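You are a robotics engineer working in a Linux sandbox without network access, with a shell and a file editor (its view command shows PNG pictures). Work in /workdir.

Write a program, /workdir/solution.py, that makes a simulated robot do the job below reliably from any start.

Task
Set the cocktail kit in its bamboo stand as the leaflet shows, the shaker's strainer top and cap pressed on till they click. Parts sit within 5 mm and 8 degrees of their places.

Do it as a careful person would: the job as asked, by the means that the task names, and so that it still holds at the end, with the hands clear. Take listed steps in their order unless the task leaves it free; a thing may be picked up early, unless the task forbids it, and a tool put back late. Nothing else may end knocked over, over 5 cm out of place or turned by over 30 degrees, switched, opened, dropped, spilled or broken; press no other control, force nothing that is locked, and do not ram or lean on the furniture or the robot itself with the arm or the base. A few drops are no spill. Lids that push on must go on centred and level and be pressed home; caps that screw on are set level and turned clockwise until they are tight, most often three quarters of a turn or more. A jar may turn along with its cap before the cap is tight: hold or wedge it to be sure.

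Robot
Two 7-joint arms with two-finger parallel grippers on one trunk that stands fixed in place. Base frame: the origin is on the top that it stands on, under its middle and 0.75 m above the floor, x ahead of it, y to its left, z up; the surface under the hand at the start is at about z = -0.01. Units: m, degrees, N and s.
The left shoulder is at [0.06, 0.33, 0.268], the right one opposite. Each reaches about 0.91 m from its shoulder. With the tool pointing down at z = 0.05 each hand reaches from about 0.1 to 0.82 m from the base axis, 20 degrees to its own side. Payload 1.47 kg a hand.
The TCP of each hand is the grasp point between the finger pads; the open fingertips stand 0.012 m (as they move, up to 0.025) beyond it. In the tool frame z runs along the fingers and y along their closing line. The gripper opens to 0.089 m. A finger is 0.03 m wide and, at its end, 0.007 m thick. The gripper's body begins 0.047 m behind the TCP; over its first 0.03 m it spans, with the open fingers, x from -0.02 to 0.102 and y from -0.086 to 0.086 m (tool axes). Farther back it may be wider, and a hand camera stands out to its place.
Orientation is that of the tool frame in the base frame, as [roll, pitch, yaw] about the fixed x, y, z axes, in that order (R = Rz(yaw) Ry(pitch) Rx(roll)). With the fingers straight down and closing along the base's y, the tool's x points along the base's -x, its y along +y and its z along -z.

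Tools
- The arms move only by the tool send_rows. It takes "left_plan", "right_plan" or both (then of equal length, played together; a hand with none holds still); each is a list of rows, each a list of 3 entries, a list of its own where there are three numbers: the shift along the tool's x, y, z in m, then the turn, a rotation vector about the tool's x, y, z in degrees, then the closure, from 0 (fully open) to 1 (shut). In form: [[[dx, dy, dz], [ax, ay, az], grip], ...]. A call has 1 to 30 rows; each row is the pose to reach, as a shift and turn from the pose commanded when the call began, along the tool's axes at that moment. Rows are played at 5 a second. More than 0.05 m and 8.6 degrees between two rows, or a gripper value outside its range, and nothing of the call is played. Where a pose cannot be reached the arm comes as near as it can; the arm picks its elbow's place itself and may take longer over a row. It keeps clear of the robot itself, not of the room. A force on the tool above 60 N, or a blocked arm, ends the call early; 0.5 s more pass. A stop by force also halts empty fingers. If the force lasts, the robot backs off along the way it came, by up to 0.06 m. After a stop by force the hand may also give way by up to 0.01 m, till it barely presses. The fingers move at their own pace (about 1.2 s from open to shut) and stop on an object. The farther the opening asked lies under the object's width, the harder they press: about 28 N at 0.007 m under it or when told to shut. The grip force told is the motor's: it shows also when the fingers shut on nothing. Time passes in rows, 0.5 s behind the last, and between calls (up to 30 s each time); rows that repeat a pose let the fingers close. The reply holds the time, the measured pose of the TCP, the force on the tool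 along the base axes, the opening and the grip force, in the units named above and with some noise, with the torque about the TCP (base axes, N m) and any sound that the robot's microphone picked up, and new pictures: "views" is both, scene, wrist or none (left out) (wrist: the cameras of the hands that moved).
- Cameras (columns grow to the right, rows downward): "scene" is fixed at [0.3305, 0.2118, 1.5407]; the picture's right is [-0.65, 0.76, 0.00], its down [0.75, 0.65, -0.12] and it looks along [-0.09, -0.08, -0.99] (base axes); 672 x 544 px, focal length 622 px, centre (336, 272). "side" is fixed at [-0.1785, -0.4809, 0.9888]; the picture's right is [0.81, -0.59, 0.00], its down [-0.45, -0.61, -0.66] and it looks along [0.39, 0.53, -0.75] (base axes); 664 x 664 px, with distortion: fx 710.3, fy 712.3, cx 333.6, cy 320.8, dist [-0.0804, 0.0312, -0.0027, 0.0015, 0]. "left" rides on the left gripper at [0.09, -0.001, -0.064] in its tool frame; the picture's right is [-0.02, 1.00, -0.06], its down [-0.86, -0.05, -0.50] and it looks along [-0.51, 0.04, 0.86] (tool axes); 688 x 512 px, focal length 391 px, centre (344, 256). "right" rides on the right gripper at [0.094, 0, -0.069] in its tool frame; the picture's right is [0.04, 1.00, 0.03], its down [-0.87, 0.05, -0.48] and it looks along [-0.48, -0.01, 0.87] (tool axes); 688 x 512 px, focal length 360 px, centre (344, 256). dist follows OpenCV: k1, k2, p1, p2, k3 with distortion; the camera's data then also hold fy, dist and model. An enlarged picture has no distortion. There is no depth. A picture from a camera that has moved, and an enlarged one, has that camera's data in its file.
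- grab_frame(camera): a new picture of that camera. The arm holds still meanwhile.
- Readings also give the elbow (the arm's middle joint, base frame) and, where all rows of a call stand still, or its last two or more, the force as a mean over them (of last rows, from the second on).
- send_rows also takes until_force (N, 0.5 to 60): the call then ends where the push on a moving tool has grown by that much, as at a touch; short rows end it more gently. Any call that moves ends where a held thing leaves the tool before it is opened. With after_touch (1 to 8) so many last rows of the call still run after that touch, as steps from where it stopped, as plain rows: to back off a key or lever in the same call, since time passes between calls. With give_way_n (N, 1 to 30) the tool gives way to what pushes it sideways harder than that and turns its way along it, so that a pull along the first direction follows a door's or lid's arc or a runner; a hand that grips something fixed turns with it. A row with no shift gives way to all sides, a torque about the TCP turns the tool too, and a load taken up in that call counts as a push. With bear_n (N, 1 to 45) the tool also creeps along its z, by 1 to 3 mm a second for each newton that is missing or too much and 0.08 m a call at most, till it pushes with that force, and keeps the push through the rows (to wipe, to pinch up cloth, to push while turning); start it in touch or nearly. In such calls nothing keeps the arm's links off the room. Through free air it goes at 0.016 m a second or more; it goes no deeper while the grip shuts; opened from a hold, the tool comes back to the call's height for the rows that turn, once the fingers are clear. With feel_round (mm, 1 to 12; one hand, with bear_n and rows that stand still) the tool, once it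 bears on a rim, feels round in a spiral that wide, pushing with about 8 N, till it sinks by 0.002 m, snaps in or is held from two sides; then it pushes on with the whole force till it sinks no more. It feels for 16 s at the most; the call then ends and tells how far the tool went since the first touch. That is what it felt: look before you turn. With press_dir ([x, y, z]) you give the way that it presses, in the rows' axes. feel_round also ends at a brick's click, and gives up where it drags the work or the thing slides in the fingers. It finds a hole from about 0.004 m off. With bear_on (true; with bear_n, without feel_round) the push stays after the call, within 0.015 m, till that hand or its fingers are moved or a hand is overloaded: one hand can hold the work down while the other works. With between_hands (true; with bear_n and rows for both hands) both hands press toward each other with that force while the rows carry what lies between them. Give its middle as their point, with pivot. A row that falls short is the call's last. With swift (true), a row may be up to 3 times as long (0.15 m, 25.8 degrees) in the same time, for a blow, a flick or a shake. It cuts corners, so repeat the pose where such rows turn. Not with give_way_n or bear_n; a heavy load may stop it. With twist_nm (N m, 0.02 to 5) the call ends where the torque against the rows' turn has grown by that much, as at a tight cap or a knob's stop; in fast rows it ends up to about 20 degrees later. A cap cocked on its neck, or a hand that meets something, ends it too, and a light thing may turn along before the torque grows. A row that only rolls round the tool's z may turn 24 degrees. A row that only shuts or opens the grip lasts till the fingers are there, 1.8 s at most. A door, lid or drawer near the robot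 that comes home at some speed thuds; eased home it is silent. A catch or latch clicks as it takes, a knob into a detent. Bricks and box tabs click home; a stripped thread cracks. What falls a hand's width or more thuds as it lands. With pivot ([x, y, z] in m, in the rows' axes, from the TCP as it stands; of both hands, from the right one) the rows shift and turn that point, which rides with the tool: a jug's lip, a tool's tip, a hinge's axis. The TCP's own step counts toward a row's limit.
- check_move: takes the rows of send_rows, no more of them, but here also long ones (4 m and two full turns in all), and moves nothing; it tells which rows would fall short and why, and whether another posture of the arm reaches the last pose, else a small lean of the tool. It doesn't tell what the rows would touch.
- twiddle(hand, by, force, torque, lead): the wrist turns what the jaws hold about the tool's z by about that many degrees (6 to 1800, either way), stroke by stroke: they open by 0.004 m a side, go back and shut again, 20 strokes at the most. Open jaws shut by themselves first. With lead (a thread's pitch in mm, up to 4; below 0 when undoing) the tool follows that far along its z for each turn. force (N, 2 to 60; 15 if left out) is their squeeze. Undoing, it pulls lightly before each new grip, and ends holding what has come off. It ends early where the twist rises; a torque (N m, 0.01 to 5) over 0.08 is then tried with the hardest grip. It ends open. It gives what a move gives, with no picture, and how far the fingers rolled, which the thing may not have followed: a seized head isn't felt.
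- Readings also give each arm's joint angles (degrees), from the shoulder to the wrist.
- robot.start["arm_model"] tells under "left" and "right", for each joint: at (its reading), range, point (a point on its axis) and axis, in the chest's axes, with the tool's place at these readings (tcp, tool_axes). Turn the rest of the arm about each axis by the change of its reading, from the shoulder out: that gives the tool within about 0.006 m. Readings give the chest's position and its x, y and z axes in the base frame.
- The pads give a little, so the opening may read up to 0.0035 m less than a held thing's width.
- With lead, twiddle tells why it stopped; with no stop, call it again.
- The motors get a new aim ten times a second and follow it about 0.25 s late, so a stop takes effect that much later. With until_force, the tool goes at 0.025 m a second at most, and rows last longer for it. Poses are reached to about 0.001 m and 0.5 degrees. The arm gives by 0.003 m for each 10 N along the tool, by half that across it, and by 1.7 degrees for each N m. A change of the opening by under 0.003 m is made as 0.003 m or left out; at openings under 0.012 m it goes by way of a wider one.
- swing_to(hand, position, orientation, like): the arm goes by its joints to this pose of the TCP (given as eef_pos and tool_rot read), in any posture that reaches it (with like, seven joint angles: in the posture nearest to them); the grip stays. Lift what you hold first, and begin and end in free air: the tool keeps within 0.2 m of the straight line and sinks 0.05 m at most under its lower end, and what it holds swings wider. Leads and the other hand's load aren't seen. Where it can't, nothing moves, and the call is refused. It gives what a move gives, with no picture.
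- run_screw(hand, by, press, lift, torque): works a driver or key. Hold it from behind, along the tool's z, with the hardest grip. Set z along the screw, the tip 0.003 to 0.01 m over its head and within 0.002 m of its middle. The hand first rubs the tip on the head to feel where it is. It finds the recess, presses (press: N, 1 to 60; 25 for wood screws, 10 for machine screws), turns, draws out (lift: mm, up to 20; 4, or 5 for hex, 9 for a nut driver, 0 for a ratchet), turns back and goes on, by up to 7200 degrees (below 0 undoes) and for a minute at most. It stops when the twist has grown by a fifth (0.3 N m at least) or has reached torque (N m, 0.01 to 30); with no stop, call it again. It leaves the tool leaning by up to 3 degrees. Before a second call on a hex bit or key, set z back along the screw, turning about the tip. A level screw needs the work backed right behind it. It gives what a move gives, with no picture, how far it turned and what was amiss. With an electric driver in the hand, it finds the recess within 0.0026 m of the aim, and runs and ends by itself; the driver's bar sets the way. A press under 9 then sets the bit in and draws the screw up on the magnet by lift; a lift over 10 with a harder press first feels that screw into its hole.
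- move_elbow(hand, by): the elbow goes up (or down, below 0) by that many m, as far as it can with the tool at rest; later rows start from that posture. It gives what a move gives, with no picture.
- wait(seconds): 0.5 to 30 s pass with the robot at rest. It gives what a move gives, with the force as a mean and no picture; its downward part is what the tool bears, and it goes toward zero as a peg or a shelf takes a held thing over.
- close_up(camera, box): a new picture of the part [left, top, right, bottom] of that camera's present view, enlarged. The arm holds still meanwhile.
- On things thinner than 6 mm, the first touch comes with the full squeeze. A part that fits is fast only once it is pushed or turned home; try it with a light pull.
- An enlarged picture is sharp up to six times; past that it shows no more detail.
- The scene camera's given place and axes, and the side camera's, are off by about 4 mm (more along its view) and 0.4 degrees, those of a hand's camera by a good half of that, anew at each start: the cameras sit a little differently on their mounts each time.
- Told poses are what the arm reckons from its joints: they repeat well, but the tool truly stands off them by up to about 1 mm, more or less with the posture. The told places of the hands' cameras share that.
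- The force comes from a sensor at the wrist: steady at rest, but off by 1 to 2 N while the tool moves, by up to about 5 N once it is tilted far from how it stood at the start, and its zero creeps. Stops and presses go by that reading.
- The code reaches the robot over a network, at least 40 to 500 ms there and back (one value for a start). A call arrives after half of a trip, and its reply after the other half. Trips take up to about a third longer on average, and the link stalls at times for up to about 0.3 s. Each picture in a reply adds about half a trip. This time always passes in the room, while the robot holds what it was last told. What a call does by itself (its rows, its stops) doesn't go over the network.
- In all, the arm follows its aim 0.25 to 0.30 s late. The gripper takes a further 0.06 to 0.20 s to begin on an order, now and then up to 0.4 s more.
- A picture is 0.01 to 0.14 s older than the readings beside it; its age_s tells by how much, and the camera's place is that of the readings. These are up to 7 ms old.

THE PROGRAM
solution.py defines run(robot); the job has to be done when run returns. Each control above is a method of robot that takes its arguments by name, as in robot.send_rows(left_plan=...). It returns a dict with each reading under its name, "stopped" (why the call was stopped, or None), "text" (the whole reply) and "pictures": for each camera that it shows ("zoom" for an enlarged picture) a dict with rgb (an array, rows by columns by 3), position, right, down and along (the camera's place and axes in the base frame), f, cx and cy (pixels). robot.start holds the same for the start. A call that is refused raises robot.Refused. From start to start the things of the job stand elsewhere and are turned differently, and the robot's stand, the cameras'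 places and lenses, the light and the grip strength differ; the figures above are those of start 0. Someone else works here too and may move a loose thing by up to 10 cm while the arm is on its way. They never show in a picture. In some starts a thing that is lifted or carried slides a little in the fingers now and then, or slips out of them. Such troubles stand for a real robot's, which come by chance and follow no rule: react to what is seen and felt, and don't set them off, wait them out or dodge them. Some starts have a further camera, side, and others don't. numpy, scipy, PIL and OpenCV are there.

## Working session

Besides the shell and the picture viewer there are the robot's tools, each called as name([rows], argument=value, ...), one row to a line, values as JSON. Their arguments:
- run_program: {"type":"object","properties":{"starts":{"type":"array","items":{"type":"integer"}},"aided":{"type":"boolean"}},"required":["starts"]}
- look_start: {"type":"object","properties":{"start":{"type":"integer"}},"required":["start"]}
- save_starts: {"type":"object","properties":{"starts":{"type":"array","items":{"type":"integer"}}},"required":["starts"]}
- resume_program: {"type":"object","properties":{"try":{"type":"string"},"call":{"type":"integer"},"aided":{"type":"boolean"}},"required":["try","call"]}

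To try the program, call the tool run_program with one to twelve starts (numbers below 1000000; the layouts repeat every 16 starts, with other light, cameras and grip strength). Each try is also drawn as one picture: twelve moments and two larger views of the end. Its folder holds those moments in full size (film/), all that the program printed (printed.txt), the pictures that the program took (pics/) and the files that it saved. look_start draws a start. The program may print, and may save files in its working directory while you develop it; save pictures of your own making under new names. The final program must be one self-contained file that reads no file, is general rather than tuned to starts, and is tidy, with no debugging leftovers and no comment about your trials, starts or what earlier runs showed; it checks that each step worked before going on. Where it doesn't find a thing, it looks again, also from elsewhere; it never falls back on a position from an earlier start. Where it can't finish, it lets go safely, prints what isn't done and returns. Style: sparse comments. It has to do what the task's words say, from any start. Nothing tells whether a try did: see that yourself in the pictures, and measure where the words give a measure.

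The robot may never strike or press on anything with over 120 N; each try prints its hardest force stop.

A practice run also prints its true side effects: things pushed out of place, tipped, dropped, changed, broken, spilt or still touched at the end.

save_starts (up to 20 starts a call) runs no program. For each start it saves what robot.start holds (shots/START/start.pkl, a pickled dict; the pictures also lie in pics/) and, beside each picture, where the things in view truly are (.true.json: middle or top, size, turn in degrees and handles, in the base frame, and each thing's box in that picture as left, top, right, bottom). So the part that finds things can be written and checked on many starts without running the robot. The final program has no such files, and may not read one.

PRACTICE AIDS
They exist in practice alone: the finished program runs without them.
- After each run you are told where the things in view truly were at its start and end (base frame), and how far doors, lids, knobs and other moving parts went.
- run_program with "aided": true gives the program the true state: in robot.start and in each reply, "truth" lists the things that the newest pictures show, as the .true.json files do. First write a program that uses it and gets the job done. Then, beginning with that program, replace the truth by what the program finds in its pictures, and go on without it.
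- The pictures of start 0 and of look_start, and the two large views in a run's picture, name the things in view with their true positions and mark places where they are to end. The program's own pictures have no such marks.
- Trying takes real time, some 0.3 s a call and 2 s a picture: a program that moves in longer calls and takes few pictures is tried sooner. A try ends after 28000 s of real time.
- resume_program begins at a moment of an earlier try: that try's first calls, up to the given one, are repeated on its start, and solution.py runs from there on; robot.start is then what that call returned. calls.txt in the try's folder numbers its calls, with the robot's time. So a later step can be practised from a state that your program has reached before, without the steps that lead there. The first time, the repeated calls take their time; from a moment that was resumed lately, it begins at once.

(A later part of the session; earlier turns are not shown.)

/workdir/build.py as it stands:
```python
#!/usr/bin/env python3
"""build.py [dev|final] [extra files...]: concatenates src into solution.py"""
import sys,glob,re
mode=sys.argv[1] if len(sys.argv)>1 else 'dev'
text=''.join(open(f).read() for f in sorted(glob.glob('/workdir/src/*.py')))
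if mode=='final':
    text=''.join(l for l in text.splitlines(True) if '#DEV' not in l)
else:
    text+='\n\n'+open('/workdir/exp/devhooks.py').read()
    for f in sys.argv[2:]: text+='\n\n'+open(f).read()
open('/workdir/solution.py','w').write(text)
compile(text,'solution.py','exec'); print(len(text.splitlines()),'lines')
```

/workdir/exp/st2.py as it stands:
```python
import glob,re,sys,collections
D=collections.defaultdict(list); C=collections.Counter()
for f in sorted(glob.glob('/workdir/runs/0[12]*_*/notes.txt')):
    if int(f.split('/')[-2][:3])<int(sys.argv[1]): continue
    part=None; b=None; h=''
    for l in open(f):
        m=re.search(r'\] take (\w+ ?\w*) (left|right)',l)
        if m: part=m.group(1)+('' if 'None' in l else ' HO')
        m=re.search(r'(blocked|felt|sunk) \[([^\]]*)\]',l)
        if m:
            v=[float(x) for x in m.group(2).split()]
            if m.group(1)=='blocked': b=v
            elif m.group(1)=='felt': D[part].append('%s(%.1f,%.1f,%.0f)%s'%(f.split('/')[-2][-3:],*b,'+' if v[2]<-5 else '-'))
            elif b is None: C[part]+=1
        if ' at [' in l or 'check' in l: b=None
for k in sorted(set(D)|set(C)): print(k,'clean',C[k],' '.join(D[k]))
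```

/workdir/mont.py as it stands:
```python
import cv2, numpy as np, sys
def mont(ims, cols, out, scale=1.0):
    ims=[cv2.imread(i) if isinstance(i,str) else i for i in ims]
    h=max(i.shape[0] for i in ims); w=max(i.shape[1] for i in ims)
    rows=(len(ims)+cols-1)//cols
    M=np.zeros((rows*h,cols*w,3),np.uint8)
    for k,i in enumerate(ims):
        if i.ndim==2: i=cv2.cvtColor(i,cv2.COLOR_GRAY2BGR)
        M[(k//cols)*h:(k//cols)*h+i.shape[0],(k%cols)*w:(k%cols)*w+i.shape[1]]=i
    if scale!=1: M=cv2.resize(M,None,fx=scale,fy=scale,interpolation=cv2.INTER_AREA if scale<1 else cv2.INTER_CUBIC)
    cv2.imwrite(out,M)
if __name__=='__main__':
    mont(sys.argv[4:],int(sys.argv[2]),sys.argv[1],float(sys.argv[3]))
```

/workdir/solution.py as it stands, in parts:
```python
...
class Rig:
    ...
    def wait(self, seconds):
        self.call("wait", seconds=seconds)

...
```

View /workdir/v/a.png

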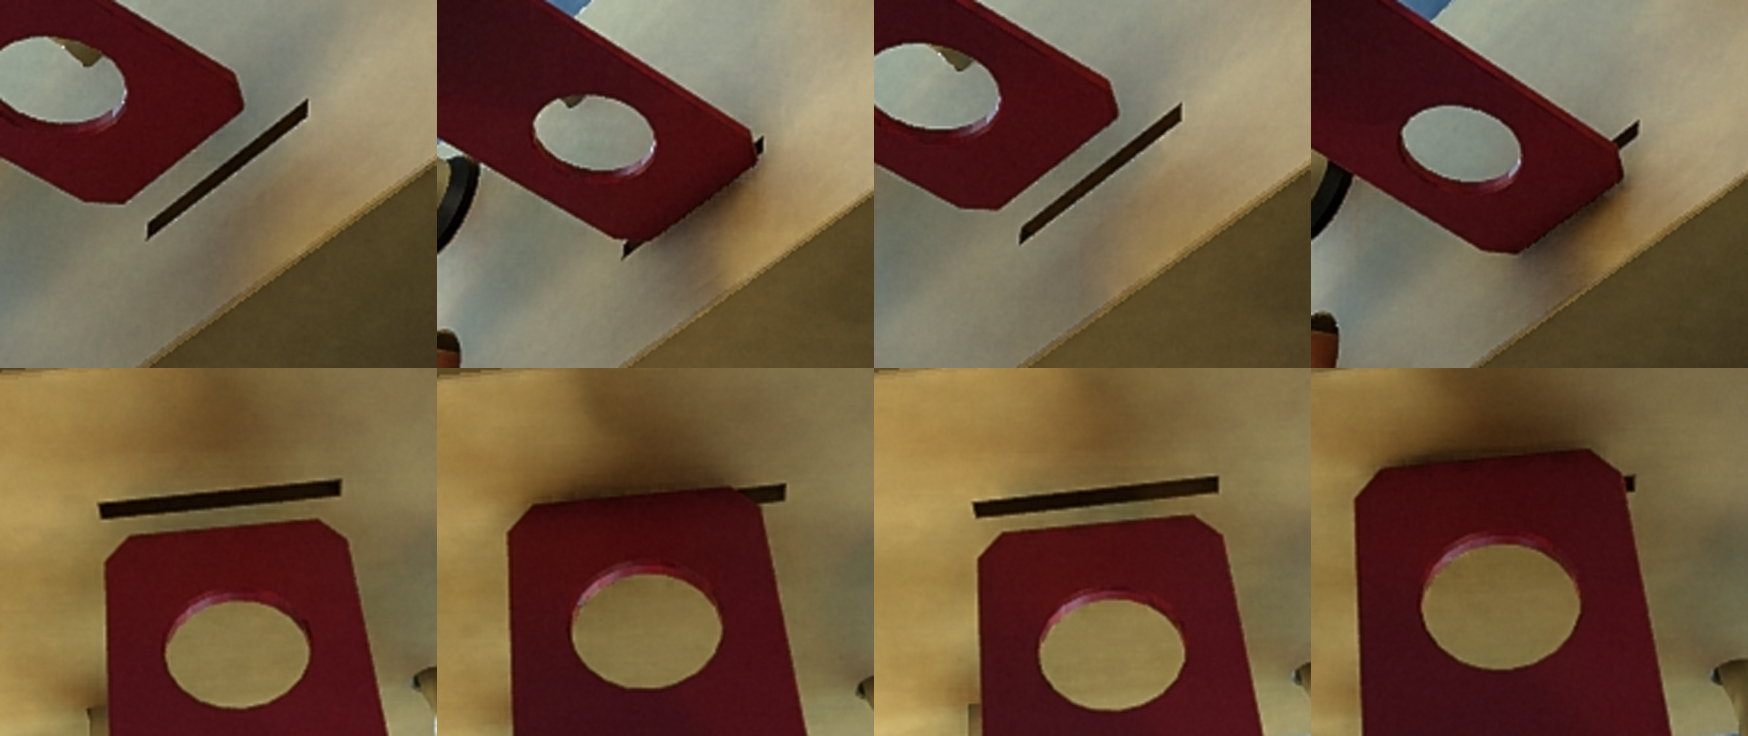

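```bash
cd /workdir && cp solution.py final_v1.py && cat > exp/p1.py <<'E'
import numpy as np, math
from scipy.spatial.transform import Rotation as Rot
np.set_printoptions(precision=2,suppress=True)
H='right'; YAW=math.radians(160)
def run(robot):
    r=robot.grab_frame(camera=H)
    print([t for t in r.get('truth',[]) if 'opener' in t['name'] or 'stand' in t['name']])
    r=robot.wait(seconds=0.5)
    p0=np.array(r[H+'_eef_pos']); R=Rot.from_euler('xyz',r[H+'_tool_rot'],degrees=True).as_matrix(); f0=np.array(r[H+'_ft_force'])
    S=Rot.from_euler('z',YAW).as_matrix(); g=1-(0.038*1.02-0.012)/0.0888
    print(r[H+'_width'],r[H+'_gripper_force'],f0)
    cur=[np.zeros(3)]
    def go(pts,**k):
        plan=[[(R.T@S@(np.array(p)-cur[0])*1e-3).tolist(),[0,0,0],g] for p in pts]
        r=robot.send_rows(**{H+'_plan':plan},**k)
        at=S.T@(np.array(r[H+'_eef_pos'])-p0)*1e3
        cur[0]=at if r['stopped'] else np.array(pts[-1],float)
        return at,S.T@(np.array(r[H+'_ft_force'])-f0),r
    Z=-8
    for y in [0,0.5,-0.5,1,-1,1.5,-1.5,2,-2,0,0.25,-0.25,0.75,-0.75,1.25,-1.25,0,0.5,1,1.5]:
        pts=[(0,cur[0][1],Z+2),(0,y,Z+3),(0,y,Z+1.5),(0,y,Z+0.5),(0,y,Z-0.5),(0,y,Z-1.5)]
        at,f,r=go(pts)
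        print('y',y,'at',at-(0,0,Z),'f',f,r['stopped'],round(r['clock'],1))
    go([(0,y,Z+3),(0,0,0),(0,0,0)])
    r=robot.grab_frame(camera=H)
    print([t for t in r.get('truth',[]) if 'opener' in t['name']], S.T@(np.array(r[H+'_eef_pos'])-p0)*1e3 if H+'_eef_pos' in r else '')
E
cp exp/p1.py solution.py
```

```text
(no output)
```

resume_program(try="023_start145", call=327, aided=true)

```text
start 145: the program ran to its end; ended at 624 s after 24 calls; force stops 0; side effects: kit opener is still touched; picture: runs/024_start145/film.png
truly, at the start (base frame, m): bamboo stand middle [0.453, 0.006, 0.017], turned 160.0 degrees; shaker tin middle [0.29, 0.135, 0.046], turned 104.0 degrees; copper jigger middle [0.29, 0.41, 0.038], turned 129.0 degrees; muddler middle [0.307, -0.161, 0.017], turned -96.0 degrees; bar spoon middle [0.314, -0.217, 0.01], turned -96.0 degrees; cocktail strainer middle [0.304, -0.289, 0.014], turned -96.0 degrees; flat bottle opener middle [0.293, -0.376, 0.009], turned -87.0 degrees; strainer top middle [0.136, 0.062, 0.02], turned 36.0 degrees; shaker cap middle [0.298, 0.231, 0.005], turned 42.0 degrees; tool rest middle [0.307, -0.269, 0.005], turned -96.0 degrees; leaflet middle [0.568, 0.448, 0.127], turned -96.0 degrees
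truly, at the end (base frame, m): bamboo stand middle [0.453, 0.006, 0.017], turned 160.0 degrees; shaker tin middle [0.544, -0.027, 0.065], turned 128.0 degrees; copper jigger middle [0.29, 0.41, 0.038], turned 129.0 degrees; muddler middle [0.464, -0.031, 0.095], turned -51.0 degrees; bar spoon middle [0.414, -0.013, 0.11], turned 160.0 degrees; cocktail strainer middle [0.355, 0.017, 0.084], turned 160.0 degrees; flat bottle opener middle [0.395, 0.058, 0.136], turned 159.0 degrees; strainer top middle [0.544, -0.027, 0.136], turned -75.0 degrees; shaker cap middle [0.544, -0.027, 0.16], turned -6.0 degrees; leaflet middle [0.568, 0.448, 0.127], turned -96.0 degrees; tool rest middle [0.307, -0.269, 0.005], turned -96.0 degrees
[{'name': 'bamboo stand', 'centre': [0.453, 0.006, 0.017], 'size': [0.284, 0.114, 0.049], 'yaw': 160.0, 'tilt': 0, 'foot_top_z': [-0.007, 0.042]}, {'name': 'flat bottle opener', 'centre': [0.394, 0.058, 0.136], 'size': [0.039, 0.003, 0.173], 'yaw': 159.0, 'tilt': 0, 'foot_top_z': [0.049, 0.222]}]
0.0385 21.2 [ 0.8  0.4 -0.6]
y 0 at [-0.85 -0.31  0.6 ] f [0.65 0.56 5.5 ] None 586.3
y 0.5 at [-0.52  0.56 -1.1 ] f [ 0.06  0.13 -0.2 ] None 588.2
y -0.5 at [-0.52 -0.62  0.5 ] f [0.37 0.45 5.2 ] None 590.1
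y 1 at [-0.59  0.74 -1.6 ] f [-0.19 -0.07  0.  ] None 592.0
y -1 at [-0.75 -1.44  0.6 ] f [-0.04  0.41  3.6 ] None 593.9
y 1.5 at [-0.55  1.5   0.4 ] f [0.34 0.23 3.4 ] None 595.8
y -1.5 at [-0.36 -1.94  0.4 ] f [0.2  0.61 3.8 ] None 597.7
y 2 at [-0.65  1.79  0.2 ] f [-0.11  0.6   3.5 ] None 599.6
y -2 at [-0.28 -2.44  0.3 ] f [-0.09 -0.03  3.7 ] None 601.5
y 0 at [-0.91 -0.44  0.5 ] f [0.09 0.35 3.7 ] None 603.4
y 0.25 at [-0.44  0.05 -1.5 ] f [-0.03  0.09 -0.2 ] None 605.3
y -0.25 at [-0.84 -0.62  0.3 ] f [0.06 0.13 3.9 ] None 607.2
y 0.75 at [-0.62  0.84 -1.4 ] f [ 0.12  0.26 -0.2 ] None 609.1
y -0.75 at [-0.8  -0.72  0.4 ] f [-1.2  -0.22  3.3 ] None 611.0
y 1.25 at [-0.26  1.29 -1.3 ] f [-0.03  0.09  0.  ] None 612.9
y -1.25 at [-0.96 -1.73  0.4 ] f [0.32 0.01 3.7 ] None 614.8
y 0 at [0.  0.  0.4] f [0.31 0.32 3.8 ] None 616.7
y 0.5 at [-0.03  0.09  0.4 ] f [0.31 0.32 3.5 ] None 618.6
y 1 at [-0.26  1.29 -1.3 ] f [0.03 0.22 0.2 ] None 620.5
y 1.5 at [-0.42  1.44 -1.5 ] f [ 0.12  0.26 -0.2 ] None 622.4
[{'name': 'flat bottle opener', 'centre': [0.395, 0.058, 0.136], 'size': [0.039, 0.003, 0.173], 'yaw': 159.0, 'tilt': 1, 'foot_top_z': [0.05, 0.222]}]
```

```bash
cd /workdir && cp final_v1.py solution.py; python3 exp/st2.py 12; grep -h "sunk" runs/02[012]_*/notes.txt | awk '{s=$0; gsub(/[][]/," ",s); split(s,a," "); printf "%.0f/%.0f ", a[6], a[9]}'; cat exp/st.py; python3 exp/st.py
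```

```text
bar spoon clean 42 207(-0.1,0.6,2)+ 127(0.1,0.1,-11)+
bar spoon HO clean 8 
bottle opener clean 26 112(-0.2,0.2,0)- 112(0.4,0.7,0)+ 114(0.2,0.2,0)+ 115(-0.5,-0.4,0)+ 203(0.6,-0.6,0)+ 204(0.2,-0.8,0)+ 205(0.5,-0.1,6)- 205(-1.6,0.5,6)- 205(-0.2,-0.1,6)- 205(-0.8,-1.0,6)- 205(1.5,-0.1,6)- 205(-0.4,-1.0,6)- 205(0.7,0.8,6)- 205(-0.3,0.5,6)- 205(-0.1,-0.1,6)- 206(-0.4,0.3,0)+ 209(-0.4,-0.4,0)+ 124(0.1,-0.5,0)+ 130(0.7,-0.1,0)+ 131(-0.0,-0.6,0)+
bottle opener HO clean 8 104(-0.2,1.1,0)+ 200(-0.1,0.3,0)- 133(-1.0,-0.9,0)- 133(-1.0,-1.9,1)- 133(1.0,0.4,1)+ 136(-0.6,-0.1,1)+
cocktail strainer clean 33 123(0.0,-0.6,1)-
cocktail strainer HO clean 8 101(0.6,-0.3,1)- 101(0.0,-0.0,1)- 101(-0.9,-0.3,2)- 101(0.6,-1.7,1)- 101(-0.5,-0.5,1)- 101(-0.8,-0.6,1)- 101(-0.3,0.9,2)- 101(-0.2,-0.6,1)- 101(0.2,-0.3,1)- 101(-0.6,0.3,1)+ 104(0.2,-0.4,1)+ 109(-0.2,0.3,1)+ 200(0.3,0.3,1)- 200(-0.1,-1.5,1)+ 202(1.4,-0.9,2)+ 209(-0.3,-1.1,2)- 209(0.7,-1.2,1)+ 119(0.7,0.3,1)- 120(-0.4,0.1,1)+ 133(-0.7,-0.2,1)- 135(0.9,0.5,1)+ 136(-0.1,0.3,2)+
jigger clean 39 103(0.1,0.3,-0)+ 104(-0.4,-0.2,0)+ 113(-0.4,-0.0,-0)+ 201(0.3,0.1,0)- 202(0.7,0.3,-0)+ 122(0.3,-1.1,-0)+ 122(-0.4,1.8,0)+ 127(0.3,0.8,1)+ 137(0.3,-0.2,1)- 137(0.7,-0.3,0)- 137(0.5,-0.5,1)-
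jigger HO clean 1 
muddler clean 48 
shaker cap clean 46 
shaker cap HO clean 2 
shaker tin clean 47 
shaker tin HO clean 1 
strainer top clean 48 
-29/1 -7/1 -12/1 -13/-0 -37/2 -38/1 -37/1 -37/0 -29/0 -8/1 -12/0 -13/0 -37/0 -37/0 -37/-0 -38/0 -29/1 -7/0 -13/0 -13/1 -38/0 -38/0 -37/0 -37/0 -29/1 -7/1 -13/1 -14/0 -38/1 -38/0 -1/1 -37/1 -37/0 -29/1 -7/-1 -12/1 -13/1 -38/1 -37/1 -37/-0 -38/0 -30/1 -7/0 -14/-3 -13/1 -37/1 -38/0 -37/-0 -38/-0 -29/1 -7/0 -11/1 -5/1 -16/0 -38/1 -37/1 -37/1 -37/1 -29/1 -7/0 -13/0 -14/0 -37/-2 -38/1 -37/2 -37/1 -29/0 -7/1 -13/2 -14/1 -37/1 -37/1 -37/1 -37/0 -29/-0 -7/1 -12/0 -14/0 -38/1 -38/-0 -37/1 -38/1 -29/0 -7/1 -13/1 -14/0 -38/-3 -43/0 -37/0 -38/0 -30/-0 -7/1 -12/0 -14/-0 -37/-0 -11/0 -45/-1 -37/-0 -38/-0 -29/0 -7/1 -12/1 -14/0 -38/1 -38/1 -37/0 -37/0 -29/-0 -8/0 -12/0 -13/0 -38/-1 -46/1 -39/-1 -38/2 -38/-1 -29/0 -7/0 -12/1 -13/0 -38/0 -38/1 -37/1 -39/0 -29/1 -7/1 -13/1 -13/1 -38/0 -37/1 -38/1 -38/1 -30/1 -8/1 -12/-0 -13/1 -38/0 -38/-0 -37/0 -37/0 -29/-1 -7/-0 -13/0 -14/0 -38/-1 -37/0 -37/-0 -38/1 -29/1 -7/-0 -12/1 -14/1 -38/-0 -38/1 -37/1 -38/1 -29/1 -7/1 -12/1 -13/-0 -38/1 -38/1 -37/-0 -37/1 -29/0 -8/-2 -12/1 -14/0 -37/0 -37/1 -36/0 -37/0 -30/0 -7/1 -13/-0 -3/1 -13/0 -38/1 -38/0 -37/0 -37/1 import glob,re,sys,collections
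D=collections.defaultdict(list)
for f in sorted(glob.glob('/workdir/runs/0[12]*_*/notes.txt')):
    if int(f.split('/')[-2][:3])<12: continue
    cur=None
    for l in open(f):
        m=re.search(r'\] take (\w+ ?\w*) (left|right) h(\d+) \S+ (a\S+) pad\((\S+)\)',l)
        if m: cur=m
        if not cur: continue
        r=None
        m=re.search(r'in hand \[[^\]]*\] \[([^\]]*)\] (\S+)',l)
        if m: r='%.0f'%float(m.group(2))
        elif 'slipped' in l: r='SLIP'
        elif 'TROUBLE' in l: cur=None
        if r:
            if r=='SLIP' or int(r)>4: r+='(%s %s %s)'%(f.split('/')[-2][-3:],cur.group(4),cur.group(5))
            D[cur.group(1),int(cur.group(3))//15*15].append(r); cur=None
for k in sorted(D): print(k,' '.join(D[k]))
('bar spoon', 15) 0
('bar spoon', 30) SLIP(205 a120+ 8,6)
('bar spoon', 90) 0 0 0 0 0 SLIP(202 a90+ 0,0) SLIP(202 a90+ 0,0) 1 SLIP(203 a90+ 0,0) 1 0 3 0 3
('bar spoon', 105) 0 0 1 0 2 0 0 0 0 SLIP(202 a45+ -8,8) 2 0 SLIP(119 a45+ -8,8) 0 0 0 1 0 1 0 1 0 0 SLIP(135 a45+ -7,9) 0
('bar spoon', 120) 0 SLIP(105 a45+ -7,9) 0 0 1 0 0 1 0 0 0 1 0 1 0
('bar spoon', 135) 1 1
('bar spoon', 150) 0
('bottle opener', 60) 3 0 4
('bottle opener', 75) 2 1 3 0 1 1 2 0 1 0 SLIP(119 a90+ 0,0) 0 0 1 0 1 1
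('bottle opener', 90) 1 1 1 1 0 1 0 1 1 1 1 0 2 0 3 0 2
('bottle opener', 105) 1
('bottle opener', 135) 0 0 1 0 1 2 SLIP(208 a30+ -4,12) 1 34(119 a30+ -5,11) 0 SLIP(128 a30+ -6,10) 2 SLIP(132 a30+ -4,12) 3 2
('bottle opener', 150) 0 3
('cocktail strainer', 45) 2 1 SLIP(135 a60+ -8,6) 7(135 a60+ -5,11)
('cocktail strainer', 60) 1 0 2 2 1 1 5(107 a45- 8,8) 1 1 0 1 0 1 3 1 1 SLIP(203 a45+ -8,8) SLIP(204 a90+ 0,0) 1 1 5(209 a60+ -6,8) 0 0 2 0 0 2 1 1 7(127 a45+ -8,8) 0 1 1 1 0 1 0 1
('cocktail strainer', 75) 1 1 0 4 0 0 3 0 2
('cocktail strainer', 105) 1
('cocktail strainer', 120) 4
('jigger', 0) 1
('jigger', 75) 0 1 0 0 0 0 0 0 0 0 1 0 1 1 0 1 0 0 0 0 0 0 0 0 0 1 0 0 1 0 0 0 SLIP(135 a30+ 0,17) 0 0 0
('jigger', 90) 0 SLIP(107 a0+ 0,17) 0 0 0 0 0 0 0 0 0
('muddler', 75) 0 1 0 1 0 0 0
('muddler', 90) 0 1 0 0 0 0 0 3 0 0 2 0 0 0 0 0 0 0 0 1 0 1
('muddler', 105) 0 0 0 0 0 0 0 0 0 0 0 0 0 0
('muddler', 120) 0 2 1 5(127 a60+ -8,6) 0
('shaker cap', 0) 1 1 3
('shaker cap', 15) 1 1 1 1 1 1 0 1 1 1 0 1 2 0 0 1 1 2 0 1 1 2 1 0 0 1 2 1 1 1 0 2 2 0 2 0 1 1 0 1 1 2 1 0 2 1 1
('shaker tin', 0) 4
('shaker tin', 90) 0 0 1 1 0 0 0 0 0 1 1 SLIP(204 a0+ 0,18) 1 0 0 1 0 0 0 0 0 0 0 0 0 0 0 0
('shaker tin', 105) 1 0 0 0 0 0 0 1 0 0 0 4 0 1 0 0 0 0 0 0
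('strainer top', 0) 0 1 1
('strainer top', 30) 0 0 SLIP(104 a0+ 0,9) 0 0 0 0 0 0 0 0 1 0 1 1
('strainer top', 45) 0 0 0 0 0 1 0 1 0 0 0 0 1 0 1 1 4 0 SLIP(117 a15- 0,8) 0 0 1 0 1 1 0 0 1 1 1 0 0
```

```bash
cd /workdir && cat exp/carry.py; cat dev.py | head -60; cat ed.py; head -30 runs/022_start130/notes.txt | cut -c1-220
```

```text
from dev import *
from rec import calls
for run in sys.argv[1:]:
  for d in sorted(glob.glob(f'runs/{run}_*')):
    C=calls(d.split('/')[1]); st=C[0][2]
    arms={h:Chain(st,h) for h in HANDS}; q={h:np.radians(st[h+'_joint angles']) for h in HANDS}; held={h:False for h in HANDS}
    T=[l for l in open(d+'/notes.txt') if '] table' in l][-1]; v=[float(x) for x in re.findall(r'-?\d+\.?\d*',T.split('table')[1])]
    tab=inverse(upright(v[:3],v[3]*DEG)); out=[]; cur=None; t0=0
    for n,k,r in C[1:]:
        if not isinstance(r,dict) or 'left_eef_pos' not in r: continue
        for h in HANDS:
            q1=np.radians(r[h+'_joint angles'])
            if held[h] and n=='swing_to' and k['hand']==h:
                P=arms[h].forward(np.linspace(q[h],q1,15))[:,:3,3]; L=np.abs(apply(tab,P))
                cur[0]=max(cur[0],P[:,2].max()); cur[1]=min(cur[1],(vec(.65,.4)-L[:,:2]).min()); cur[2]+=r['clock']-t0; cur[3]=max(cur[3],np.linalg.norm(np.diff(P,axis=0),axis=1).sum()/(r['clock']-t0))
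            q[h]=q1; now=r[h+'_gripper_force']>10
            if now and not held[h]: cur=[0,1,0,0]; out.append(cur)
            held[h]=now
        t0=r['clock']
    print(d[-3:],' '.join('%d/%d/%ds/%d'%(a*100,b*100,c,e*100) for a,b,c,e in out if a))
import sys,glob,pickle,json,time
sys.path.insert(0,'/workdir')
import numpy as np, cv2
from mont import mont
np.set_printoptions(precision=4,suppress=True,linewidth=200)
for _f in sorted(glob.glob('/workdir/src/*.py')): exec(compile(open(_f).read(),_f,'exec'))
def mkview(d):
    v=View.__new__(View); v.__dict__.update(d); v.gradients={}; v.heeded=np.ones(v.rgb.shape[:2],np.uint8); return v
def load(run):
    truth,log=pickle.load(open(f'/workdir/runs/{run}/log.pkl','rb'))
    return truth,[(t,mkview(d)) for t,d in log]
def bgr(v): return v.rgb[:,:,::-1].copy()
def label(im,t): cv2.putText(im,str(t),(5,22),0,0.7,(0,255,255),2); return im
def rect(v,O,U,V,ur,vr,s,ppm=5,grid=10,gain=1.0):
    u=np.arange(ur[0],ur[1],1/ppm); w=np.arange(vr[1],vr[0],-1/ppm)
    P=np.array(O)+(u[None,:,None]*np.array(U)+w[:,None,None]*np.array(V))*1e-3*s
    px=v.project(P).astype(np.float32)
    im=cv2.remap(bgr(v),px[...,0],px[...,1],cv2.INTER_CUBIC)
    im=np.clip(im*float(gain),0,255).astype(np.uint8)
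    if grid:
        for a in range(-500,500,grid):
            for b in range(-500,500,grid):
                if ur[0]<=a<=ur[1] and vr[0]<=b<=vr[1]: cv2.drawMarker(im,(int((a-ur[0])*ppm),int((vr[1]-b)*ppm)),(0,255,0),cv2.MARKER_CROSS,5 if a and b else 11)
            cv2.putText(im,str(a),(int((a-ur[0])*ppm)-10,10),0,0.35,(0,255,255)); cv2.putText(im,str(a),(0,int((vr[1]-a)*ppm)+3),0,0.35,(0,255,255))
    return im
def stack(rows,out):
    R=[]
    for r in rows:
        h=max(i.shape[0] for i in r); R.append(np.hstack([np.pad(i,((0,h-i.shape[0]),(0,0),(0,0))) for i in r]))
    w=max(i.shape[1] for i in R); cv2.imwrite(out,np.vstack([np.pad(i,((0,0),(0,w-i.shape[1]),(0,0))) for i in R]))
NAMES={'bamboo stand':STAND,'shaker tin':TIN,'strainer top':TOP,'shaker cap':CAP,'copper jigger':JIGGER,'muddler':MUDDLER,'bar spoon':SPOON,'cocktail strainer':STRAINER,'flat bottle opener':OPENER}
for _n,_k in (('tool rest','REST'),('leaflet','LEAFLET')):
    if _k in globals(): NAMES[_n]=globals()[_k]
def true_thing(truth,n):
    t=truth[n]; s=truth['bamboo stand']['size'][0]/0.28 if n!='leaflet' else t['size'][0]/0.42; sh=NAMES[n]
    R=turn(EZ*t['yaw']*DEG)
    if t['tilt']>45: R=R@turn(EZ*math.pi)@turn(EX*-math.pi/2)@turn(EX*0) ; R=turn(EZ*math.pi)@R
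    return Thing(sh,pose(np.array(t['centre'])-R@sh.middle*s,R),s)
def draw(v,things,im=None,col=(0,255,0)):
    im=bgr(v) if im is None else im
    for th in things:
        P,_=th.edges(v.eye); sh=v.shows(P)
        for p,k in zip(v.project(P),sh):
            if abs(p).max()<5000: cv2.circle(im,(int(round(p[0]*8)),int(round(p[1]*8))),7,col if k else (0,0,255),-1,cv2.LINE_AA,3)
    return im
def crop(v,th,im,size=330,m=0.008):
    p=v.project(th.corners(m)); lo=np.clip(p.min(0),0,v.size-2).astype(int); hi=np.clip(p.max(0),lo+2,v.size).astype(int)
    c=im[lo[1]:hi[1],lo[0]:hi[0]]; k=size/max(c.shape[:2])
    return cv2.resize(c,(max(1,int(c.shape[1]*k)),max(1,int(c.shape[0]*k))),interpolation=cv2.INTER_AREA if k<1 else cv2.INTER_CUBIC)
def note(*a): print(*a)
def loadcal(run):
    truth,L=load(run); SP,s,F,P=pickle.load(open(f'runs/{run}/cal.pkl','rb'))
    for t,v in L: v.pose=v.told@F.get(v.camera,np.eye(4))
    return truth,L,Thing(STAND,SP,s),{n:Thing(NAMES[n],p,s) for n,p in P.items()}
def survey(n): return load(('010' if n<28 else '011')+f'_start{n}')
def keep(*a): pass
class _FakeRobot:
    class Refused(Exception): pass
    def __init__(s,start): s.start=start
def case(name):
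def sub(f,*pairs):
    s=open(f).read()
    for a,b in pairs:
        assert s.count(a)==1,(f,a,s.count(a)); s=s.replace(a,b)
    open(f,'w').write(s)
def between(f,a,b,new):
    s=open(f).read(); i=s.index(a); j=s.index(b,i) if b else len(s); open(f,'w').write(s[:i]+new+s[j:])
[8 10] table [ 0.3   0.01 -0.02] 94.12
[28 35] table [ 0.32 -0.01 -0.02] -87.06
[28 35] found ['stand 0.80/0.77+0.00 [244. 102.  19.] [0. 1.]', 'stand 0.80/0.77+0.00 [244. 102.  19.] [0. 1.]']
[28 35] found ['leaflet 0.77/0.64+0.00 [578. 261. 132.] [0. 1.]', 'leaflet 0.77/0.63+0.00 [578. 261. 133.] [0. 1.]']
[48 65] calibration 10 of 16 rms 0.6124
[48 65] found ['shaker tin 0.84/0.75+0.04 [262. -83.  46.] [0. 1.]', 'shaker tin 0.43/0.38+0.00 [ 462. -255.   19.] [-1.   0.1]']
[48 65] found ['strainer top 0.77/0.72+0.04 [207. 283.  22.] [0. 1.]', 'strainer top 0.42/0.37+0.00 [ 502. -293.   18.] [-0.9 -0.4]']
[48 65] found ['jigger 0.89/0.84+0.04 [222. 398.  38.] [0. 1.]', 'jigger 0.44/0.37+0.00 [218. 396.  37.] [ 0. -1.]']
[48 65] found ['cocktail strainer 0.85/0.79+0.04 [ 460. -289.   17.] [-1.  0.]', 'cocktail strainer 0.85/0.79+0.00 [ 460. -289.    7.] [1. 0.]']
[48 65] found ['bottle opener 0.84/0.80+0.04 [ 474. -382.   12.] [-1.  0.]', 'bottle opener 0.50/0.46+0.00 [ 478. -383.   -2.] [-1.  0.]']
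[48 65] found ['muddler 0.80/0.72+0.04 [ 433. -185.   19.] [-1.  0.]', 'muddler 0.57/0.51+0.00 [ 432. -189.   12.] [-1.  0.]']
[48 65] found ['bar spoon 0.76/0.68+0.04 [ 449. -233.   14.] [-1.  0.]', 'bar spoon 0.58/0.52+0.00 [ 451. -231.    8.] [-1.  0.]']
[48 65] found ['tool rest 0.59/0.55+0.12 [ 455. -283.    8.] [0. 1.]', 'tool rest 0.54/0.50+0.12 [ 455. -283.    9.] [0. 1.]']
[48 65] found ['shaker cap 0.84/0.77+0.04 [288. 292.   8.] [0. 1.]', 'shaker cap 0.76/0.69+0.00 [288. 292.   7.] [ 0. -1.]']
[48 65] direct 1.242
[48 65] take shaker tin right h98 w55.4 a0+ pad(0,18) None
[52 91]   before grasp right 0.7928 1 [ 0.4  -0.79  0.58]
[54 93]   before grasp right 0.8062 1 [-0.1   0.13  0.22]
[56 98]   width 0.0547 0.05536
[61 108]   anchor left 0.9235 0.3477 [ 0.25  0.06  0.36 -0.26 -0.4  -0.08]
[62 108]   anchor right 0.9471 0.3945 [ 0.24 -0.43  0.3   0.1  -0.12 -0.43]
[62 108]   in hand [0.63 0.79] [ 0.44 -0.21 -0.47] 0.09308
[62 108]   at [-0.14  0.3  79.36] 0.1922
[64 112]   anchor left 0.8649 0.3047 [ 0.28  0.3   0.49 -0.23 -0.52  0.05]
[65 112]   anchor right 0.8633 0.3047 [ 0.25 -0.3   0.04 -0.14 -0.14 -0.28]
[65 112]   in hand [0.62 0.7 ] [-0.18  0.19  0.15] 0.2189
[65 112]   at [-0.15 -0.36  7.81] 0.07863
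[67 120]     ! send_rows stopped in row 12 (right hand): the force on the tool changed by as much as was asked; the commanded pose now  
[67 120]   sunk [  0.03  -0.05 -29.39] [-0.1 -0.6  0.2]
[71 125]   anchor left 0.8638 0.4844 [-0.    0.33  0.28 -0.53 -0.93 -0.16]
```

```bash
cd /workdir && ./py exp/carry.py 020 021 022; sed -n 60,90p dev.py; cat exp/hook2.py
```

```text
116 24/21/1s/18 26/22/2s/17 26/21/1s/12 21/28/1s/15 23/29/5s/7 25/27/3s/13 20/29/6s/7 27/23/6s/8
117 23/28/1s/8 26/24/1s/13 27/34/2s/10 22/19/3s/13 23/29/3s/5 25/24/4s/7 17/27/4s/10 37/17/4s/13 38/18/5s/7 44/19/3s/13
118 25/26/3s/10 25/18/3s/9 26/27/3s/17 22/32/4s/7 34/26/7s/9 28/30/6s/6 19/28/4s/14 26/25/4s/12
119 22/25/2s/18 24/29/2s/14 25/29/3s/9 27/25/3s/14 25/30/5s/6 62/18/10s/25 38/29/5s/12 27/32/2s/14 32/36/2s/8 27/26/16s/9 22/31/2s/8 30/25/3s/16 28/27/5s/9
120 22/29/1s/10 24/25/1s/15 25/25/3s/14 20/27/2s/9 24/27/4s/11 33/20/7s/14 39/24/6s/9 58/8/12s/17 33/17/4s/15 38/19/3s/15
121 22/25/3s/17 25/25/2s/9 26/15/4s/11 21/22/1s/24 26/30/4s/10 24/28/3s/10 20/30/7s/5 22/25/4s/10
122 23/29/1s/22 62/10/16s/18 26/23/3s/9 21/31/2s/17 39/4/5s/27 26/31/7s/12 19/26/5s/8 27/26/6s/8
123 23/34/2s/13 26/18/2s/12 27/26/2s/17 22/17/1s/21 23/23/3s/13 32/28/5s/11 30/26/5s/15 22/22/4s/20
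124 22/33/2s/17 24/17/3s/9 26/22/4s/8 20/29/4s/5 22/26/4s/10 26/25/6s/13 24/24/6s/15 29/23/4s/19
125 23/22/3s/10 26/22/4s/14 27/15/2s/10 21/27/3s/10 29/31/5s/8 27/19/8s/11 21/26/2s/15 29/29/4s/13 22/19/2s/19 28/23/4s/11
126 23/24/3s/12 26/32/2s/10 27/29/2s/14 22/28/1s/14 23/22/4s/8 33/20/6s/8 30/1/6s/12 49/12/5s/23
127 23/17/3s/10 26/18/2s/18 27/18/11s/17 27/18/5s/16 21/26/2s/11 25/22/5s/7 25/24/6s/9 21/28/7s/12 33/30/7s/12
128 22/28/2s/12 25/29/1s/15 26/28/2s/11 20/23/3s/7 21/35/6s/4 23/36/4s/10 19/30/4s/9 34/23/10s/7
129 23/22/2s/13 26/17/2s/20 27/22/1s/26 24/27/3s/13 23/30/8s/6 43/14/11s/28 31/14/1s/13 42/30/7s/9 36/26/5s/16 42/16/17s/19 33/14/2s/17 47/22/5s/11
130 25/24/2s/9 25/24/3s/8 26/24/4s/8 20/23/2s/12 26/29/6s/7 25/17/4s/15 30/23/4s/15 26/16/6s/14
131 23/16/2s/10 26/16/1s/25 27/16/2s/14 21/21/2s/13 33/19/4s/13 43/28/6s/11 19/27/5s/7 20/23/6s/5
132 24/21/1s/18 26/22/2s/16 27/21/3s/12 21/28/2s/10 23/29/5s/9 23/33/7s/6 20/31/6s/7 33/20/6s/9
133 23/31/1s/8 26/22/4s/7 27/32/2s/11 21/21/4s/11 24/21/3s/12 30/20/4s/11 26/29/5s/7 29/14/5s/8 25/20/5s/9 42/17/7s/9
134 24/26/3s/9 24/18/3s/11 26/26/3s/16 23/32/2s/11 36/26/7s/15 23/11/7s/17 26/30/5s/9 19/22/4s/11
135 22/25/2s/19 24/27/2s/13 26/28/2s/9 20/28/4s/14 22/28/5s/6 62/20/8s/17 21/21/6s/17 29/29/6s/3 37/18/3s/18 43/22/2s/10 42/23/8s/11
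136 23/29/1s/10 24/25/1s/15 25/25/3s/13 20/28/3s/7 25/29/5s/11 40/2/9s/15 36/23/3s/21 41/5/18s/7 20/21/4s/14 32/19/3s/10
137 22/25/2s/21 25/25/2s/12 27/15/2s/15 24/23/6s/18 25/30/4s/11 27/31/3s/11 19/29/3s/11 22/27/3s/10
def case(name):
    d=pickle.load(open(name if name.endswith('.pkl') else f'/workdir/cases/{name}.pkl','rb'))
    for v in d['views']:
        if v['rgb'].ndim<3: v['rgb']=cv2.imdecode(v['rgb'],1)
    job=Job(_FakeRobot(d['start']))
    by={s.name:s for s in (STAND,TABLE,LEAFLET,*LOOSE)}
    job.things={by[n]:Thing(by[n],p,s) for n,(p,s) in d['things'].items()}; job.floor=d['floor']
    job.surroundings=place_solids(job.things[TABLE].pose, SURROUNDINGS, MM)
    return job,[mkview(v) for v in d['views']],d
def closes(pat='*'):
    by={s.name:s for s in (STAND,TABLE,LEAFLET,*LOOSE)}
    for f in sorted(glob.glob(f'/workdir/cases/close_{pat}.pkl')):
        for e in pickle.load(open(f,'rb')):
            for v in e['views']: v['rgb']=cv2.imdecode(v['rgb'],1)
            e['views']=[mkview(v) for v in e['views']]; e['thing']=Thing(by[e['thing'][0]],*e['thing'][1:])
            e['things']={by[n]:Thing(by[n],p,s) for n,(p,s) in e['things'].items()}; e['run']=f[-7:-4]
            yield e
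def refits(pat='*',only='',k=0,n=1):
    by={s.name:s for s in (STAND,TABLE,LEAFLET,*LOOSE)}
    for f in sorted(glob.glob(f'/workdir/cases/refit_{pat}.pkl'))[k::n]:
        for e in pickle.load(open(f,'rb')):
            if only not in e['part']: continue
            for v in e['views']: v['rgb']=cv2.imdecode(v['rgb'],1)
            e['views']=[mkview(v) for v in e['views']]; e['run']=f[-7:-4]
            e['things']={by[n]:Thing(by[n],p,s) for n,(p,s) in e['things'].items()}
            e['room']=Room(0,[s for k_,t in e['things'].items() if k_ is not TABLE for s in t.solids()]) if e['room'] else None
            def hold(e=e):
                g=Grasp.__new__(Grasp); g.__dict__.update(e['grasp']); a=type('A',(),{})(); a.pose=e['arm']; a.hand=e['hand']
                h=Hold(PART_OF[by[e['part']]],e['scale'],a,g); h.pads=e['pads']; return h
            e['hold']=hold
            yield e
"""replays runs with their own code; pickles every Hold.refit call"""
import sys,pickle,os,cv2
from rec import *
def pack(w): return {k:(cv2.imencode('.png',v)[1] if k=='rgb' else v.copy() if hasattr(v,'copy') else v) for k,v in w.__dict__.items() if k not in('cache','gradients','free','edgels','heeded')}
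for run in sys.argv[1:]:
    G={'__name__':'sol'}; d='/tmp/rp%d'%os.getpid(); os.makedirs(d,exist_ok=True); os.chdir(d)
    exec(compile(open(f'/workdir/runs/{run}/solution.py').read(),'sol','exec'),G)
    out=[]; R=Replay(run); J=[]
    old=G['Job'].__init__
    def init(s,r): old(s,r); J.append(s)
    G['Job'].__init__=init; G['keep']=lambda *a:None
    rf=G['Hold'].refit
    def refit(s,views,room,pushed=0.0):
        e=dict(i=R.i,part=s.part.name,scale=s.scale,arm=s.arm.pose.copy(),hand=s.arm.hand,grasp=dict(s.grasp.__dict__),pads=s.pads,pushed=pushed,room=room is not None,kept=len(s.kept),views=[pack(v) for v in views if v],things={k.name:(t.pose.copy(),t.scale) for k,t in J[0].things.items()})
        e['ok']=rf(s,views,room,pushed); e['after']=s.grasp.pose; out.append(e); return e['ok']
    G['Hold'].refit=refit
    try: G['run'](R)
    except End as e: print(run,e)
    pickle.dump(out,open(f'/workdir/cases/refit_{run}.pkl','wb')); print(run,len(out),flush=True)
```

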